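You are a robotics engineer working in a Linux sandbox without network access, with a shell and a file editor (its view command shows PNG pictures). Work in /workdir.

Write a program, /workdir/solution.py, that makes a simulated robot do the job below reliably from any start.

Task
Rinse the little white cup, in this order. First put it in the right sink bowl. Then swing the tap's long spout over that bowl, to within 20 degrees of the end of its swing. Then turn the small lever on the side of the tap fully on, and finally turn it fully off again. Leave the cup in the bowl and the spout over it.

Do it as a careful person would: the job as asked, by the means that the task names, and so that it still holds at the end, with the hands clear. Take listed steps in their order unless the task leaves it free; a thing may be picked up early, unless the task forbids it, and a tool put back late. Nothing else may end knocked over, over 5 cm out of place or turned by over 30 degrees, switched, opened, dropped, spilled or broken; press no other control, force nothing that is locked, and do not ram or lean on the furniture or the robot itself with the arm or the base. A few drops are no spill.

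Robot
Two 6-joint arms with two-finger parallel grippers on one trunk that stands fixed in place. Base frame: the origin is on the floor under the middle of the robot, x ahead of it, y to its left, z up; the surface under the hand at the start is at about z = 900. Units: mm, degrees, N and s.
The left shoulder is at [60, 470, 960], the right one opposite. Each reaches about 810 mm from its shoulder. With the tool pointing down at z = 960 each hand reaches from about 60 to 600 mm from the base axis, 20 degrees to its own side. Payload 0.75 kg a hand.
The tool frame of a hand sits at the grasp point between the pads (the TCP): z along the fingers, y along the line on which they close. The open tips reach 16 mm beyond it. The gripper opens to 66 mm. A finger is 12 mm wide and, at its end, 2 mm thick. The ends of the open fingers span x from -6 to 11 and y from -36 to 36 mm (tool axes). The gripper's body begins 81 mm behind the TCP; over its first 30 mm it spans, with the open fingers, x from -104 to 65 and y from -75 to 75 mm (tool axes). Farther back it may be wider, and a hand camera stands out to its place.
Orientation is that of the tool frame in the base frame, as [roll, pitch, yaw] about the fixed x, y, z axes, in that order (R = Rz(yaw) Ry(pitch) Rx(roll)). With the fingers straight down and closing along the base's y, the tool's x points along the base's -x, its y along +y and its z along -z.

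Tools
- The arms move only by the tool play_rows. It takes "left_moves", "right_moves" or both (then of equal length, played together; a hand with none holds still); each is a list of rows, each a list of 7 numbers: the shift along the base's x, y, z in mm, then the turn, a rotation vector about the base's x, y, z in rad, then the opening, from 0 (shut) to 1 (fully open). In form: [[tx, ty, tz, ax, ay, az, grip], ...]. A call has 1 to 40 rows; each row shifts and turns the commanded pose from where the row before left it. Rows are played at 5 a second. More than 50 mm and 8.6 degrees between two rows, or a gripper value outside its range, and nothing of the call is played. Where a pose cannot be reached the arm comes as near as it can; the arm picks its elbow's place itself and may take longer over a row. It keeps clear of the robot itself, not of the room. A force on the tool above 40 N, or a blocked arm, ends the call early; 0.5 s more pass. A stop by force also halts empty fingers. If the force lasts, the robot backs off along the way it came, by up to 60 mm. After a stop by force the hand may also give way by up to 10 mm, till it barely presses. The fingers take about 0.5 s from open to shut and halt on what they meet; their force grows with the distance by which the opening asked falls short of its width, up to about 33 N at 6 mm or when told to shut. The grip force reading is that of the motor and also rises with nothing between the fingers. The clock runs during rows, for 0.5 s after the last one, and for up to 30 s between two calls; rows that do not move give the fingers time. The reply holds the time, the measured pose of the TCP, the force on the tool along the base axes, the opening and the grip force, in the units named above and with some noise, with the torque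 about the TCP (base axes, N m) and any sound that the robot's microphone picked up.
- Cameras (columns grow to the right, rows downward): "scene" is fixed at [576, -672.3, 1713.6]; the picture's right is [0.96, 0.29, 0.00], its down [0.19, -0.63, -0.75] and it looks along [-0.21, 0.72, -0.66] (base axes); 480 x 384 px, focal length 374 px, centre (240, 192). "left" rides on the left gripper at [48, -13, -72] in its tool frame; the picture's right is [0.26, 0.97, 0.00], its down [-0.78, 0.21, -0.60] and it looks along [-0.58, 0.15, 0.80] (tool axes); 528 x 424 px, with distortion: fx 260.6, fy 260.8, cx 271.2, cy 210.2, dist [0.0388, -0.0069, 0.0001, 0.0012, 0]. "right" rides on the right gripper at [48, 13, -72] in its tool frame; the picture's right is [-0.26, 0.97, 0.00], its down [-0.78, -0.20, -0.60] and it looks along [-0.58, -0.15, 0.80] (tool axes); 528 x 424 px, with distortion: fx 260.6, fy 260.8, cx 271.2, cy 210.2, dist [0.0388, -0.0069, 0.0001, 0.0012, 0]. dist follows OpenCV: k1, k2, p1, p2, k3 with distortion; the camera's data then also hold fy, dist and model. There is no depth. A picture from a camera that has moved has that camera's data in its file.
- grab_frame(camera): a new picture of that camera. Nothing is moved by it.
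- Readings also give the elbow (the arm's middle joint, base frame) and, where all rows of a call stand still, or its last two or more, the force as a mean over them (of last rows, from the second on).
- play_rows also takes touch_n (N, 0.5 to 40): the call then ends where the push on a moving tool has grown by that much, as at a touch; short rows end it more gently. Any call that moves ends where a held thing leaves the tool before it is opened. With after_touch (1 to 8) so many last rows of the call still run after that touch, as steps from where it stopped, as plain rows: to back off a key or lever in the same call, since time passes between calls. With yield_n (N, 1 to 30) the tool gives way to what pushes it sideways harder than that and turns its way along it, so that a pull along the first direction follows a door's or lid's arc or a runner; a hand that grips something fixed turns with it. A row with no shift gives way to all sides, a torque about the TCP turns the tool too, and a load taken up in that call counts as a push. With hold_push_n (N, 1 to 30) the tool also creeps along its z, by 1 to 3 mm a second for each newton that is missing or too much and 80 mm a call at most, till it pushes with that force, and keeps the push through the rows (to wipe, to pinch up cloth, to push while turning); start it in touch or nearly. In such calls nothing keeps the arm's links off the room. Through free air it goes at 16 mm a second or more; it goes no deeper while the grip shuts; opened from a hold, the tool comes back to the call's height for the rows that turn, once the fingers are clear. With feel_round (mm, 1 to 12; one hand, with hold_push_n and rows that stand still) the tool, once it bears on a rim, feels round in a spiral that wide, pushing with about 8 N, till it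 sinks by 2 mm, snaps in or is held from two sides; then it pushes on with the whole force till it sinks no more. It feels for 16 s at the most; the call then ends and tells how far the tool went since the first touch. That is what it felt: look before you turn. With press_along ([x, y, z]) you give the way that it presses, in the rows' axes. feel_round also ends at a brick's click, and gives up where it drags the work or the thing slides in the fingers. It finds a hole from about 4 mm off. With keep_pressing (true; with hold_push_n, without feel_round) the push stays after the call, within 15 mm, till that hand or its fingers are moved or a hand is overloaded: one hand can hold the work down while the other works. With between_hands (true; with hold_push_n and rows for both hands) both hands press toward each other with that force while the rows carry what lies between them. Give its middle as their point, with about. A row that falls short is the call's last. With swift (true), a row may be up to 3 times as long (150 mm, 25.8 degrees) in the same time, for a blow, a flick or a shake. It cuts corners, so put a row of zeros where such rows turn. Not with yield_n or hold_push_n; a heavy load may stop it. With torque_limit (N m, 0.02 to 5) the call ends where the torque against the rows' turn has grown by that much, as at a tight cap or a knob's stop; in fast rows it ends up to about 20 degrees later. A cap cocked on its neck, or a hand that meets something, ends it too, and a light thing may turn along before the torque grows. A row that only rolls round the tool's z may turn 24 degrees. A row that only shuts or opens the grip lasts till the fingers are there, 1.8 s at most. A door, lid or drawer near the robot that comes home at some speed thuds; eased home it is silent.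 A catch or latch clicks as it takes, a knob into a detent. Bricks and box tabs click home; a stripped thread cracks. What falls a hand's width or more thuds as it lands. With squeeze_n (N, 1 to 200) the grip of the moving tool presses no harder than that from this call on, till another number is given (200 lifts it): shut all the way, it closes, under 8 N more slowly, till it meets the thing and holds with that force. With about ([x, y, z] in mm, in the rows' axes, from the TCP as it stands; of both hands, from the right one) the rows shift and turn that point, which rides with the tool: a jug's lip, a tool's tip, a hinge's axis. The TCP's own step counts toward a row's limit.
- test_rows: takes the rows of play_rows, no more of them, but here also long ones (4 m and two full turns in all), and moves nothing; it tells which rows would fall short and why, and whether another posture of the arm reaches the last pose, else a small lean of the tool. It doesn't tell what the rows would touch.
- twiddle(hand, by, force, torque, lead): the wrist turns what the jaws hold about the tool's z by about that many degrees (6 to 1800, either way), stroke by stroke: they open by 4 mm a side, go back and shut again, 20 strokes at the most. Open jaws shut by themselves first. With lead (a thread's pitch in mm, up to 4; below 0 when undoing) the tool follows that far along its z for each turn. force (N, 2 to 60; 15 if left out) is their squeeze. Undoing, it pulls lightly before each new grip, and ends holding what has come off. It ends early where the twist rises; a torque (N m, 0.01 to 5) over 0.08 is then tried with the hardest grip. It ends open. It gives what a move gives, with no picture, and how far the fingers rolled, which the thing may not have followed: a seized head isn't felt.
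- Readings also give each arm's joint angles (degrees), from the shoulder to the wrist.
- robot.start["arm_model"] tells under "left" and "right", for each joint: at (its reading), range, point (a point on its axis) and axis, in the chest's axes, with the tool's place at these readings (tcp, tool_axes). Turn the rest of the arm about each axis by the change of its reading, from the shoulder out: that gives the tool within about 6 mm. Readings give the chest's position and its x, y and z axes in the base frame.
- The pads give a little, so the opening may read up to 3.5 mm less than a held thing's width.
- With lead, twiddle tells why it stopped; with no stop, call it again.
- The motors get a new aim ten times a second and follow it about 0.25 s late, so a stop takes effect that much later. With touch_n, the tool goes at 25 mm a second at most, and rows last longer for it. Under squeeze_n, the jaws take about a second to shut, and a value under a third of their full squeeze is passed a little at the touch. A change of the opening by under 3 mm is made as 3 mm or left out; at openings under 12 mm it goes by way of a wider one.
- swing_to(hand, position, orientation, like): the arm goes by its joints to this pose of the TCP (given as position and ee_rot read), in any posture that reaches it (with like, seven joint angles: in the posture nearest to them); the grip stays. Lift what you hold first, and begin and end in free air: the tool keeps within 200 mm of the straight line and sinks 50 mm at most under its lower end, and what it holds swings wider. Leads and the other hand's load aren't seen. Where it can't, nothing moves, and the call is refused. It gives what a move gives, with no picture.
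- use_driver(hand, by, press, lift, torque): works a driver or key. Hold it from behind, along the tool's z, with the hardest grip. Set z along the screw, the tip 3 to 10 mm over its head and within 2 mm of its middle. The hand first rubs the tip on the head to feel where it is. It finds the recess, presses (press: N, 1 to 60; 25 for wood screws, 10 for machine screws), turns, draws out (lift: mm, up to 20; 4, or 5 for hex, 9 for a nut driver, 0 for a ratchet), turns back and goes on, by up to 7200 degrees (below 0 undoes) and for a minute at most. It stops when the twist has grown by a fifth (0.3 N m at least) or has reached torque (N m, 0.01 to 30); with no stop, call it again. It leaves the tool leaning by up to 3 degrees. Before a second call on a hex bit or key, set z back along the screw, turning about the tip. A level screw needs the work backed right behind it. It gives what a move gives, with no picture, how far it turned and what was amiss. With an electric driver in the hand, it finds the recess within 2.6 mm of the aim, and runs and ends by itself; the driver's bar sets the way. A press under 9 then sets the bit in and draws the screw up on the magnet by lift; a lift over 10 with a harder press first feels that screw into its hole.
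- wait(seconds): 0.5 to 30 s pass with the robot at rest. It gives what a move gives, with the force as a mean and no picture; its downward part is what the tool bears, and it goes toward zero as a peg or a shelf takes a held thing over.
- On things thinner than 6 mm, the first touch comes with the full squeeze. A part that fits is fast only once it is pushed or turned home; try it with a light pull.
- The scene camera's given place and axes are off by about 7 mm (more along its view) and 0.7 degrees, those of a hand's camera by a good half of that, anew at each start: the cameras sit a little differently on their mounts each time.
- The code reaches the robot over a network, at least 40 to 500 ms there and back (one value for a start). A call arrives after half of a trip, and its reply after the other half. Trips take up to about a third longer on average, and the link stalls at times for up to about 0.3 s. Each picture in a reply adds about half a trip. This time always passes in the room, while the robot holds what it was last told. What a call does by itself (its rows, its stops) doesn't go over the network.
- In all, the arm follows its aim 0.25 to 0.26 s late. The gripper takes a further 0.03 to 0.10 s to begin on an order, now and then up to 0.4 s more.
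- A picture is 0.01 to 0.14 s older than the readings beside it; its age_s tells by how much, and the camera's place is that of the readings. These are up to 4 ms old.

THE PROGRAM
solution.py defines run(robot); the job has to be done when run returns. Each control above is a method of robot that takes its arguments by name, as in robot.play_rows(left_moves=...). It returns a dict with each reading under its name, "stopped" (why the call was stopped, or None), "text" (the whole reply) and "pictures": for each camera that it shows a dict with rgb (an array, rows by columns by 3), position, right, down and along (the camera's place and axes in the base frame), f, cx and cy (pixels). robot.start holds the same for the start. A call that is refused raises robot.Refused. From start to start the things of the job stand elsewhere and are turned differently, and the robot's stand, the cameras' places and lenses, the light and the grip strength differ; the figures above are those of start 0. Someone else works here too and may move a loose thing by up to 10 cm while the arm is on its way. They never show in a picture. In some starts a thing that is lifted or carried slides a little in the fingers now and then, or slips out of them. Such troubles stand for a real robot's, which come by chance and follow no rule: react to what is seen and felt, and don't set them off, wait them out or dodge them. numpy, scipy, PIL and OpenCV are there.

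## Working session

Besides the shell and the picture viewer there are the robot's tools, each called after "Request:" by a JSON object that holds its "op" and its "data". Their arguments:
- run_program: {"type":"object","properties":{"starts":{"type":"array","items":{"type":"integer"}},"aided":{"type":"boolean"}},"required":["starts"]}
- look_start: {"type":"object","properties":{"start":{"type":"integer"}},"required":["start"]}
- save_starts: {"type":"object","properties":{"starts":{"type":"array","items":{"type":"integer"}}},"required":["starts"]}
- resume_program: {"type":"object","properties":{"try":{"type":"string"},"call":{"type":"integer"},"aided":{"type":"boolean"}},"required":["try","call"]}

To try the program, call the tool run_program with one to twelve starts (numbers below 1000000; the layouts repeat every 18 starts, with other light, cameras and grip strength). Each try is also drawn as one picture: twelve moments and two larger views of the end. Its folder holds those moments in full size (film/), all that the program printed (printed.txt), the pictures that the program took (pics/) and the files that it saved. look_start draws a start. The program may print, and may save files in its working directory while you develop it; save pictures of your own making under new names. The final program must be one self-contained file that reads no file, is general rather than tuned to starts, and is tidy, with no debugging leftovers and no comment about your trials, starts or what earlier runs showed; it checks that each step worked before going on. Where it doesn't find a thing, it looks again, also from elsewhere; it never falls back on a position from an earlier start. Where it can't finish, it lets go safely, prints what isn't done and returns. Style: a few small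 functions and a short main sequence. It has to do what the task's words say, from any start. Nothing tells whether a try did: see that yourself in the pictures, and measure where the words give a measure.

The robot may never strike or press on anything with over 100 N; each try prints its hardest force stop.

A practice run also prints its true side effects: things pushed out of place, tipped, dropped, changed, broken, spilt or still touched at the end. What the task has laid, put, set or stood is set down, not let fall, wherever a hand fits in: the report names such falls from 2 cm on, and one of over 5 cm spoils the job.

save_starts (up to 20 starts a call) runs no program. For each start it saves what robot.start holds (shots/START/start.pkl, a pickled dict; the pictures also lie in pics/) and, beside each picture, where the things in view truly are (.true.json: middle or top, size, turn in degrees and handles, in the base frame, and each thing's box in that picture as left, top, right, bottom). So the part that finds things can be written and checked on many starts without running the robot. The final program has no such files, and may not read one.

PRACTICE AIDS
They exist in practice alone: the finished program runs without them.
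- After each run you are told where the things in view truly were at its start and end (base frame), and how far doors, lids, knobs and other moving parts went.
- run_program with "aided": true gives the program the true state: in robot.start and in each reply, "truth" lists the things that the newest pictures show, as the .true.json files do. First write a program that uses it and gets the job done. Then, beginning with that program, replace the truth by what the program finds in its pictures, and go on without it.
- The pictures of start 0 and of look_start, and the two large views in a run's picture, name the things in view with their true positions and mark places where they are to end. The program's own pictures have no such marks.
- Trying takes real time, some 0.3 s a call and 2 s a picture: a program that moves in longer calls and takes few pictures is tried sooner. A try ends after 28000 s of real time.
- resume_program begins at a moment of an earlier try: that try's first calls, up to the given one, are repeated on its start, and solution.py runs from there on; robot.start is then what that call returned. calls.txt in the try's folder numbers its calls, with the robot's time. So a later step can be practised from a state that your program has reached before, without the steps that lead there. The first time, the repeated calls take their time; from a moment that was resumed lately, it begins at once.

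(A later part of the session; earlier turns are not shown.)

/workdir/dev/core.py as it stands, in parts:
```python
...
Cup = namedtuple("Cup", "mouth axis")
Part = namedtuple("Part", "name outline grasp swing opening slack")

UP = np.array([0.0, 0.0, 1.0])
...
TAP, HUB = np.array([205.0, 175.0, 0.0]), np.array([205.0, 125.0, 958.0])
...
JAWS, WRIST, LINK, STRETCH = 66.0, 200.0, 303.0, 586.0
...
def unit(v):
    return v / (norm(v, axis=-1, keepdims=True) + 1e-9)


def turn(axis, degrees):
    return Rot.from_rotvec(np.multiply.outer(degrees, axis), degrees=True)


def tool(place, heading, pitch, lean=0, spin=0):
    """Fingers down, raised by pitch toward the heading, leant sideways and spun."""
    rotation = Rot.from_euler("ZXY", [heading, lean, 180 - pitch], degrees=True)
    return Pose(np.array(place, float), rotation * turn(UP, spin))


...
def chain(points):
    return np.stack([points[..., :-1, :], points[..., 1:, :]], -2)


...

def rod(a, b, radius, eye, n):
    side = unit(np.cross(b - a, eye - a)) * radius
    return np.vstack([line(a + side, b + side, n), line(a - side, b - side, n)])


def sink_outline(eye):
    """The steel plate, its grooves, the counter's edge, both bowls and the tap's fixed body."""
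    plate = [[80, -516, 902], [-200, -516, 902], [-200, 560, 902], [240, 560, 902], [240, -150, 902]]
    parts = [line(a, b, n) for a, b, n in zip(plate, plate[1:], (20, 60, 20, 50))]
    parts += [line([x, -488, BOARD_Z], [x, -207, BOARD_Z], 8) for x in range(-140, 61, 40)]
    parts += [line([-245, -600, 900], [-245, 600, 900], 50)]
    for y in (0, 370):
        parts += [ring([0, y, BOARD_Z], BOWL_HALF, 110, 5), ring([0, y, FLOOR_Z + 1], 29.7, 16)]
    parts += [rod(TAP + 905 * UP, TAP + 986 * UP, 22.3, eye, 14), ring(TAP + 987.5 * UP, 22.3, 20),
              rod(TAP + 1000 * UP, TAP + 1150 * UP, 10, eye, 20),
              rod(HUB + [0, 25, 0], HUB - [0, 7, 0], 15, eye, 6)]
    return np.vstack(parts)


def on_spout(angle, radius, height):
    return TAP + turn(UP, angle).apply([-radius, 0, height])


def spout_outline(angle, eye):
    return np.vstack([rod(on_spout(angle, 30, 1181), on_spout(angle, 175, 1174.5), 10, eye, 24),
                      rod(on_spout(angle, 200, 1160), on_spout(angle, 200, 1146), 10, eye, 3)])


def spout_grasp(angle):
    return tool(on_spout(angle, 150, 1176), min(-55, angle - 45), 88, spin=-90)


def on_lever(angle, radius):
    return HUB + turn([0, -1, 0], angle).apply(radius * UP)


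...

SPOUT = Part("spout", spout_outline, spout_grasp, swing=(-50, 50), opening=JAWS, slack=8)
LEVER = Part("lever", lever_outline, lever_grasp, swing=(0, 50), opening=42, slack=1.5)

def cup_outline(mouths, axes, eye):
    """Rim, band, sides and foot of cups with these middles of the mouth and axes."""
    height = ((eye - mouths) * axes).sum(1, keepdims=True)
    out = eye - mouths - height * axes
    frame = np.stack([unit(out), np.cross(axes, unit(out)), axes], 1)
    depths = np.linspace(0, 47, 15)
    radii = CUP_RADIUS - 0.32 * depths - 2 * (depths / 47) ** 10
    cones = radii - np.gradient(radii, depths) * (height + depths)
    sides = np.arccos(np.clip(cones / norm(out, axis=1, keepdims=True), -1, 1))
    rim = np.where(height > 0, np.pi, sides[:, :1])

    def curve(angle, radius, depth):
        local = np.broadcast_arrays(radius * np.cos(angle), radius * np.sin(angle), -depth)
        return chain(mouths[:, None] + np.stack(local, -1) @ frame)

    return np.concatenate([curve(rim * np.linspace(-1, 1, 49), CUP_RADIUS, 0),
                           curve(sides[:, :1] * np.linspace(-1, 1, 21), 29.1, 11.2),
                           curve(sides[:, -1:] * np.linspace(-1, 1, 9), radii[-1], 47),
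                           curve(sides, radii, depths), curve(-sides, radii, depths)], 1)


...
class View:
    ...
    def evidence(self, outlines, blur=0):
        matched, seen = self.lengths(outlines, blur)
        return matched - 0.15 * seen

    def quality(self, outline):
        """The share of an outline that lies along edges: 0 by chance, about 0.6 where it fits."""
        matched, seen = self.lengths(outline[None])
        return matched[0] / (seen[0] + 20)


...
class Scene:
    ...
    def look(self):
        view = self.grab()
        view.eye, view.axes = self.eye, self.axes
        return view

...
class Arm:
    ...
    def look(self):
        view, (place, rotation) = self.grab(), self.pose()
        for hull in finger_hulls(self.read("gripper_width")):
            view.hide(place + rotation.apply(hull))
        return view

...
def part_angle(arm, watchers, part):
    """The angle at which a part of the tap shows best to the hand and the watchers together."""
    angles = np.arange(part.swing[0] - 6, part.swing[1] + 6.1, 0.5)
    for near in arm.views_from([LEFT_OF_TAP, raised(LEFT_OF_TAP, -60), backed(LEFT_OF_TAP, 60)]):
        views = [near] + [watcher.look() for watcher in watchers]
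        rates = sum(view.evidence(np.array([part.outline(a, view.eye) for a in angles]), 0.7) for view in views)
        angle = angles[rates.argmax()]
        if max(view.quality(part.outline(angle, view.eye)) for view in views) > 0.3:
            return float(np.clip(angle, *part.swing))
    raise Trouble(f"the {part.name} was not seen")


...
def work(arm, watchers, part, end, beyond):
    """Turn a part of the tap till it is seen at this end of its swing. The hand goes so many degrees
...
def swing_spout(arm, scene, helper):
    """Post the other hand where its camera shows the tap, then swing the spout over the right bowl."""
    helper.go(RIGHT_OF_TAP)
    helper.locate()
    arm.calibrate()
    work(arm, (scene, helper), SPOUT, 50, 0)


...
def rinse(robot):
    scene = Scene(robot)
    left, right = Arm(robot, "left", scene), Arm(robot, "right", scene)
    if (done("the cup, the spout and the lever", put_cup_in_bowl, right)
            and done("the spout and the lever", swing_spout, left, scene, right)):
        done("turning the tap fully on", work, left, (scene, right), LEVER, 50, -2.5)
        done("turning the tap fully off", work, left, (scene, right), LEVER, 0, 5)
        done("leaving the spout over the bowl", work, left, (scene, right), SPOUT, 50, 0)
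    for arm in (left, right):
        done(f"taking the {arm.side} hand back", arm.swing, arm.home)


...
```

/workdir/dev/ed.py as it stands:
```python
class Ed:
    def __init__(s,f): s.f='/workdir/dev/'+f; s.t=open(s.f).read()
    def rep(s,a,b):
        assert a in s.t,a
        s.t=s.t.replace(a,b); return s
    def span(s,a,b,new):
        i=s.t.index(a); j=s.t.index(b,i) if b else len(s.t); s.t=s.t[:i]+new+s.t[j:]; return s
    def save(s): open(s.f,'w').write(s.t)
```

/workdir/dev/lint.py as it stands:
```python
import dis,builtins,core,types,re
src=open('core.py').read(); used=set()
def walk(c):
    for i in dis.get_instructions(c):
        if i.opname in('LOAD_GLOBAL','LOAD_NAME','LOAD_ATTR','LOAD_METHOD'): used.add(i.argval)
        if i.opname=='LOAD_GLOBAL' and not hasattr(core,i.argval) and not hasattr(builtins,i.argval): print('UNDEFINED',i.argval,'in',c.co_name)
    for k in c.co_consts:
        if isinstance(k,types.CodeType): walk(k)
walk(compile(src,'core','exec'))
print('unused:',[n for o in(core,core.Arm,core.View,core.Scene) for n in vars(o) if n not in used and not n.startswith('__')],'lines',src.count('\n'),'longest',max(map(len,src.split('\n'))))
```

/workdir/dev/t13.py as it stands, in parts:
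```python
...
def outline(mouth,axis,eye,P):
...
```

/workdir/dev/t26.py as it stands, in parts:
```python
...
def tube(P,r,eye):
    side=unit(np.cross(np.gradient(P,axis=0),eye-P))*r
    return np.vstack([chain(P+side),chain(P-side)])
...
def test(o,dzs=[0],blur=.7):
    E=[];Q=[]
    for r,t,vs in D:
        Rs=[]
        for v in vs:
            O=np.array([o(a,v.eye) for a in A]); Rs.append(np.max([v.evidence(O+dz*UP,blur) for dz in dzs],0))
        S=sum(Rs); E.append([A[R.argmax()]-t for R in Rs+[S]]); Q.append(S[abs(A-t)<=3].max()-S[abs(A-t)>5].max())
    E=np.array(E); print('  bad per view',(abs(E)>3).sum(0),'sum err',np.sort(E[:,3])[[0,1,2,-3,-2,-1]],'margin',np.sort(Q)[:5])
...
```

```bash
cd /workdir/dev && python - <<'EOF'
from ed import Ed
e=Ed('core.py')
e.rep('Part = namedtuple("Part", "name outline grasp swing opening slack")','Part = namedtuple("Part", "name outline grasp swing opening slack lifts")')
e.span('def rod(a, b','def sink_outline','''def tube(points, radius, eye):
    side = unit(np.cross(np.gradient(points, axis=0), eye - points)) * radius
    return np.vstack([chain(points + side), chain(points - side)])


def rod(a, b, radius, eye, n):
    return tube(np.linspace(a, b, n + 1), radius, eye)


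''')
e.span('def on_spout','def on_lever','''def spout_outline(angle, eye):
    bend = [-178, 0, 1152.5] + turn([0, -1, 0], np.arange(10, 91, 10)).apply(22 * UP)
    points = np.vstack([np.linspace([-30, 0, 1181], [-178, 0, 1174.5], 25), bend, [-200, 0, 1146]])
    return tube(TAP + turn(UP, angle).apply(points), 10, eye)


def spout_grasp(angle):
    return tool(TAP + turn(UP, angle).apply([-150, 0, 1176]), min(-55, angle - 45), 88, spin=-90)


''')
e.span('SPOUT = Part','\n\ndef cup_outline','''# A part counts as turned within its slack (degrees); it is looked for at each of its lifts (mm).
SPOUT = Part("spout", spout_outline, spout_grasp, swing=(-50, 50), opening=JAWS, slack=10, lifts=range(-6, 7, 2))
LEVER = Part("lever", lever_outline, lever_grasp, swing=(0, 50), opening=42, slack=1.5, lifts=[0])
''')
e.span('        views = [near] +','            return float(np.clip','''        views, rates = [near] + [watcher.look() for watcher in watchers], 0
        for view in views:
            outlines = np.array([part.outline(angle, view.eye) for angle in angles])
            rates += np.max([view.evidence(outlines + lift * UP, 0.7) for lift in part.lifts], 0)
        angle = angles[rates.argmax()]
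        if any(view.quality(part.outline(angle, view.eye) + lift * UP) > 0.3 for view in views for lift in part.lifts):
''')
e.rep('work(arm, (scene, helper), SPOUT, 50, 0)','work(arm, (scene, helper), SPOUT, 50, 1)')
e.rep('(scene, right), SPOUT, 50, 0)','(scene, right), SPOUT, 50, 1)')
e.save()
EOF
python lint.py; awk 'length>115' core.py; python - <<'EOF'
import os; os.chdir('/workdir/dev')
from t26 import *
test(spout_outline,range(-6,7,2),.7)
EOF
cat core.py wrap.py > ../solution.py; ./q 16 17 | grep -A0 -E '^  S|==' 
```

```text
unused: ['run'] lines 684 longest 119
        if any(view.quality(part.outline(angle, view.eye) + lift * UP) > 0.3 for view in views for lift in part.lifts):
46
  bad per view [ 9  4 13  0] sum err [-2.  -1.  -1.   2.5  2.5  3. ] margin [20.  27.3 31.  35.2 35.6]
== 016_start26 r[ 1.1 -0.8 0.9] l[ 9.5 -1.9 -11. ] pitch 30
--
  S-10.5 (57 60 45) S48.5 (26 50 41) L0.5 (52 45 00) L47.5 (53 38 12) L50.0 (52 41 11) L50.0 (50 40 11) L0.0 (52 44 00) S48.5 (62 49 37)
== 017_start27 r[-6.4 -1.6 3.4] l[ 5.5 -1.3 -2.3] pitch 35
--
  S0.5 (33 34 38) S6.5 (64 37 34) S45.5 (74 52 17) L0.5 (47 49 31) L49.0 (48 49 26) L49.0 (43 49 27) L0.0 (43 48 33) S45.5 (47 51 18)
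--
== 017_start28 r[-4.1 -2.1 7.6] l[ 1.4 1.6 -4.5] pitch 30
--
  S-8.0 (52 40 46) S44.5 (70 40 45) L0.0 (37 30 00) L49.5 (45 24 25) L50.0 (41 22 26) L0.0 (33 30 00) S44.5 (71 40 44)
== 017_start31 r[0.9 4.1 2.9] l[ 3. -1. -3.4] pitch 40
--
  S-5.0 (40 53 52) S46.0 (73 40 42) L0.0 (54 10 46) L50.0 (47 22 22) L50.0 (45 24 20) L0.5 (49 12 35) S46.5 (75 38 43)
== 017_start32 r[ 3.6 4.6 -6.3] l[-2. 1.6 0.9] pitch 30
--
  S1.0 (26 41 16) S8.5 (57 31 16) S41.5 (27 37 51) S50.0 (74 25 41) L0.5 (47 29 39) L50.0 (48 47 08) L49.5 (48 49 06) L0.5 (48 29 40) S50.0 (73 25 41)
--
== 017_start33 r[-6.6 -0.4 4.5] l[1.5 0.8 0.7] pitch 35
--
  S-4.5 (26 32 54) S42.0 (20 53 46) L0.0 (52 42 00) L50.0 (53 42 18) L50.0 (52 42 17) L0.0 (54 42 00) S41.5 (22 53 48) S49.0 (71 55 36)
== 017_start34 r[-5.1 3.6 8.5] l[-1.5 0. 5.7] pitch 35
--
  S-5.5 (30 49 21) S41.5 (43 42 61) S50.0 (75 38 42) L1.0 (47 26 54) L48.0 (46 22 06) L50.0 (49 23 07) L50.0 (48 24 08) L0.5 (47 25 53) S50.0 (75 38 43)
== 017_start35 r[-0.7 3.4 4.6] l[ 1.2 2.6 -2.5] pitch 30
--
  S-9.5 (62 60 44) S46.0 (59 55 41) L0.5 (40 48 52) L50.0 (44 52 22) L50.0 (45 52 23) L1.0 (41 49 51) S46.0 (62 55 37)
== 017_start37 r[ 2.3 0.4 10.2] l[ 1.9 6. -1.1] pitch 35
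--
  S-9.5 (70 45 55) S48.0 (68 38 29) L1.5 (43 29 55) L49.5 (49 43 14) L50.0 (48 39 14) L1.5 (48 29 46) S46.5 (71 42 26)
```

Request:
{"op": "run_program", "data": {"starts": [32]}}

```text
start 32: the program ran to its end; ended at 157 s after 96 calls; force stops 1, the hardest at 40 N; side effects: none; picture: runs/018_start32/film.png
truly, at the start (base frame, mm): kahawa cup middle [322.0, -242.0, 927.0], turned -173.0 degrees; sink right top [490.0, 55.0, 754.0], turned -90.0 degrees; sink swivel spout middle [630.0, 241.0, 1136.0], turned to -10.0 degrees (shut -50.0, open 50.0); sink tap lever middle [695.0, 181.0, 969.0], turned to 0.0 degrees (shut 0.0, open 50.0); microwave door middle [379.0, -595.0, 1021.0], turned to 0.0 degrees (shut 0.0, open 100.0); microwave power middle [231.0, -721.0, 1040.0], turned to 100.0 degrees (shut 0.0, open 100.0); tea glass middle [405.0, -280.0, 943.0], turned -90.0 degrees; microwave timer middle [231.0, -721.0, 965.0], turned to 0.0 degrees (shut 0.0, open 180.0); microwave middle [457.0, -723.0, 1017.0], turned -134.0 degrees; sandwich maker plug middle [240.0, 783.0, 921.0], turned 142.0 degrees; white plate middle [688.0, -375.0, 1168.0], turned 0.0 degrees; white plate middle [688.0, -341.0, 1168.0], turned 0.0 degrees; flask stopper middle [528.0, 815.0, 1142.0], turned -30.0 degrees; white plate middle [688.0, -307.0, 1168.0], turned 0.0 degrees; white plate middle [688.0, -273.0, 1168.0], turned 0.0 degrees; dish rack middle [686.0, -290.0, 1054.0], turned -90.0 degrees
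truly, at the end (base frame, mm): kahawa cup middle [514.0, 18.0, 778.0], turned -120.0 degrees; sink right top [490.0, 55.0, 754.0], turned -90.0 degrees; sink swivel spout middle [649.0, 183.0, 1136.0], turned to 45.9 degrees (shut -50.0, open 50.0); sink tap lever middle [695.0, 181.0, 969.0], turned to -0.0 degrees (shut 0.0, open 50.0); microwave door middle [379.0, -595.0, 1021.0], turned to 0.0 degrees (shut 0.0, open 100.0); microwave power middle [231.0, -721.0, 1040.0], turned to 100.0 degrees (shut 0.0, open 100.0); tea glass middle [405.0, -280.0, 943.0], turned -90.0 degrees; microwave timer middle [231.0, -721.0, 965.0], turned to 0.0 degrees (shut 0.0, open 180.0); microwave middle [457.0, -723.0, 1017.0], turned -134.0 degrees; white plate middle [688.0, -375.0, 1168.0], turned 0.0 degrees; white plate middle [688.0, -341.0, 1168.0], turned 0.0 degrees; white plate middle [688.0, -307.0, 1168.0], turned 0.0 degrees; white plate middle [688.0, -273.0, 1168.0], turned 0.0 degrees; dish rack middle [686.0, -290.0, 1054.0], turned -90.0 degrees
truly, parts that move: sink swivel spout turns from -50 (shut) to 50 (open) degrees: -10 at the start, -10 to 45.9 on the way, 45.9 at the end; sink tap lever turns from 0 (shut) to 50 (open) degrees: 0 at the start, 0 to 50 on the way, -0 at the end; microwave door turns from 0 (shut) to 100 (open) degrees: 0 at the start, 0 to 0 on the way, 0 at the end; microwave power turns from 0 (shut) to 100 (open) degrees: 100 at the start, 100 to 100 on the way, 100 at the end; microwave timer turns from 0 (shut) to 180 (open) degrees: 0 at the start, 0 to 0 on the way, 0 at the end
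```

```bash
cd /workdir/dev && ./q 18; ./p 18 | sed -n '/ANGLE spout/,$p'
```

```text
== 018_start32 r[ 3.6 4.6 -6.3] l[-2. 1.7 0.9] pitch 30
 loc 63 60 60 63 68 66 62 58 69 67 56 56 64 65 58 50 64 66 | cup 62 66 58 57 60 68 62 54
  S-7.0 (08 25 49) S46.5 (30) L0.0 (52) L50.0 (47) L50.0 (47) L0.5 (48) S46.5 (24 25 42)
    #64 l t106 [ 152 128 1009] e[0 0 0] s483 F2 w7 g13 J[ 84 -28 104] stopped in row 17 (left hand): the force on the tool passed its limit at 40 N (the r
    Looking again: the left hand was stopped on its way.
ANGLE spout 35 -7.0 (0.08 0.25 0.49)
 #36 l t58 [-42 330 1179] e[-1 -2 -3] s368 F15 w66 g0 J[94 72 -20] 
locate #37 ([-11 -4 0] R[-1. 2.3 -0.2]) q 0.62 
 #38 l t61 [9 259 1177] e[-2 0 -2] s398 F15 w66 g0 J[98 59 -20] 
locate #39 ([-8 -5 -1] R[-0.3 2.3 0.2]) q 0.58 
 #40 l t64 [26 234 1175] e[-2 0 -3] s410 F15 w66 g0 J[99 56 -20] 
 #41 l t65 [27 234 1178] e[-2 0 -2] s412 F15 w66 g0 J[99 56 -20] 
 #42 l t66 [55 194 1173] e[-1 0 -3] s436 F16 w66 g0 J[100 50 -20] 
 #43 l t68 [56 193 1176] e[-1 0 -2] s439 F16 w66 g0 J[100 50 -19] 
 #44 l t72 [57 193 1177] e[0 0 -1] s439 F8 w21 g8 J[101 50 -20] 
 #45 l t76 [107 54 1177] e[-4 -4 1] s515 F20 w18 g8 J[99 34 -14] 
 #46 l t78 [110 56 1175] e[-1 -2 -1] s515 F10 w66 g0 J[99 33 -13] 
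 #47 l t81 [25 179 1178] e[1 0 -2] s414 F17 w66 g0 J[103 47 -21] 
 #48 l t82 [24 179 1178] e[0 0 -3] s414 F16 w66 g0 J[103 47 -21] 
 #49 l t84 [-19 319 1162] e[1 -1 -3] s399 F16 w66 g0 J[89 77 -18] 
locate #50 ([-9 1 8] R[-0.3 3. -0.7]) q 0.69 
ANGLE spout 52 46.5 (0.30)
 #53 l t86 [-20 321 1162] e[0 1 -3] s392 F15 w66 g0 J[90 76 -20] 
locate #54 ([-8 1 6] R[-0.5 3. -0.8]) q 0.67 
ANGLE lever 56 0.0 (0.52)
 #57 l t92 [38 149 1058] e[0 0 -2] s377 F7 w66 g0 J[54 -42 137] 
locate #58 ([0 2 -3] R[-2.3 2. -1.2]) q 0.56 
 #59 l t94 [126 136 1045] e[-1 0 -2] s448 F17 w66 g0 J[57 -35 130] 
locate #60 ([1 3 -5] R[-2.9 1.8 -1.7]) q 0.56 
 #61 l t97 [155 132 1041] e[-1 0 -2] s473 F17 w51 g0 J[59 -33 126] 
 #62 l t99 [205 124 1035] e[0 -1 -1] s516 F22 w42 g0 J[64 -28 119] 
 #63 l t102 [208 129 1036] e[3 4 0] s517 F10 w6 g12 J[64 -28 119] 
 #64 l t106 [152 128 1009] e[0 0 0] s483 F2 w7 g13 J[84 -28 104] stopped in row 17 (left hand): the force on the tool passed its limit at 40 N (the readings are from afte
Looking again: the left hand was stopped on its way.
 #65 l t108 [153 129 1009] e[0 0 0] s483 F1 w42 g0 J[84 -28 104] 
 #66 l t110 [14 148 1055] e[2 1 -4] s386 F15 w42 g0 J[86 -38 106] 
 #67 l t112 [13 148 1055] e[1 1 -4] s386 F14 w66 g0 J[86 -38 106] 
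 #68 l t115 [-19 319 1160] e[1 -1 -5] s392 F8 w66 g0 J[86 74 -15] 
locate #69 ([-5 1 -1] R[-1.2 2.9 -1.]) q 0.64 
ANGLE lever 71 50.0 (0.47)
 #72 l t118 [-21 319 1163] e[-1 -1 -2] s392 F6 w66 g0 J[89 75 -18] 
locate #73 ([-8 -1 2] R[-0.6 2.9 -0.4]) q 0.65 
ANGLE lever 75 50.0 (0.47)
 #76 l t123 [-13 148 1066] e[-1 1 -1] s368 F6 w66 g0 J[84 -36 109] 
locate #77 ([-3 1 2] R[-2.3 1.3 -0.8]) q 0.58 
 #78 l t126 [69 136 1034] e[-2 1 -3] s422 F14 w66 g0 J[82 -31 108] 
locate #79 ([-2 1 -2] R[-2.4 0.7 -0.7]) q 0.50 
 #80 l t129 [98 132 1024] e[-1 0 -1] s445 F13 w42 g0 J[86 -28 104] 
 #81 l t131 [144 126 1006] e[-1 1 -2] s480 F18 w42 g0 J[87 -26 101] 
 #82 l t134 [146 127 1007] e[1 2 -2] s480 F8 w9 g20 J[87 -26 102] 
 #83 l t138 [212 125 1031] e[0 0 -5] s521 F24 w6 g8 J[62 -26 121] 
 #84 l t140 [212 124 1033] e[0 -1 -2] s522 F12 w42 g0 J[62 -26 121] 
 #85 l t142 [65 145 1048] e[0 0 -4] s396 F18 w42 g0 J[56 -39 133] 
 #86 l t144 [64 145 1048] e[0 0 -4] s396 F17 w66 g0 J[56 -39 133] 
 #87 l t147 [-19 320 1160] e[1 0 -5] s397 F8 w66 g0 J[86 75 -15] 
locate #88 ([-4 1 1] R[-0.8 3. -1.1]) q 0.64 
ANGLE lever 90 0.5 (0.48)
 #91 l t150 [-20 320 1164] e[0 0 -1] s392 F7 w66 g0 J[89 76 -18] 
locate #92 ([-5 1 2] R[-0.8 3. -1.1]) q 0.66 
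ANGLE spout 94 46.5 (0.24 0.25 0.42)
 #95 l t155 [-184 406 1154] e[1 0 -4] s459 F9 w66 g0 J[-1 105 1] 
 #96 r t157 [-179 -532 1157] e[2 1 -1] s462 F13 w30 g0 J[-2 106 -2] 
```

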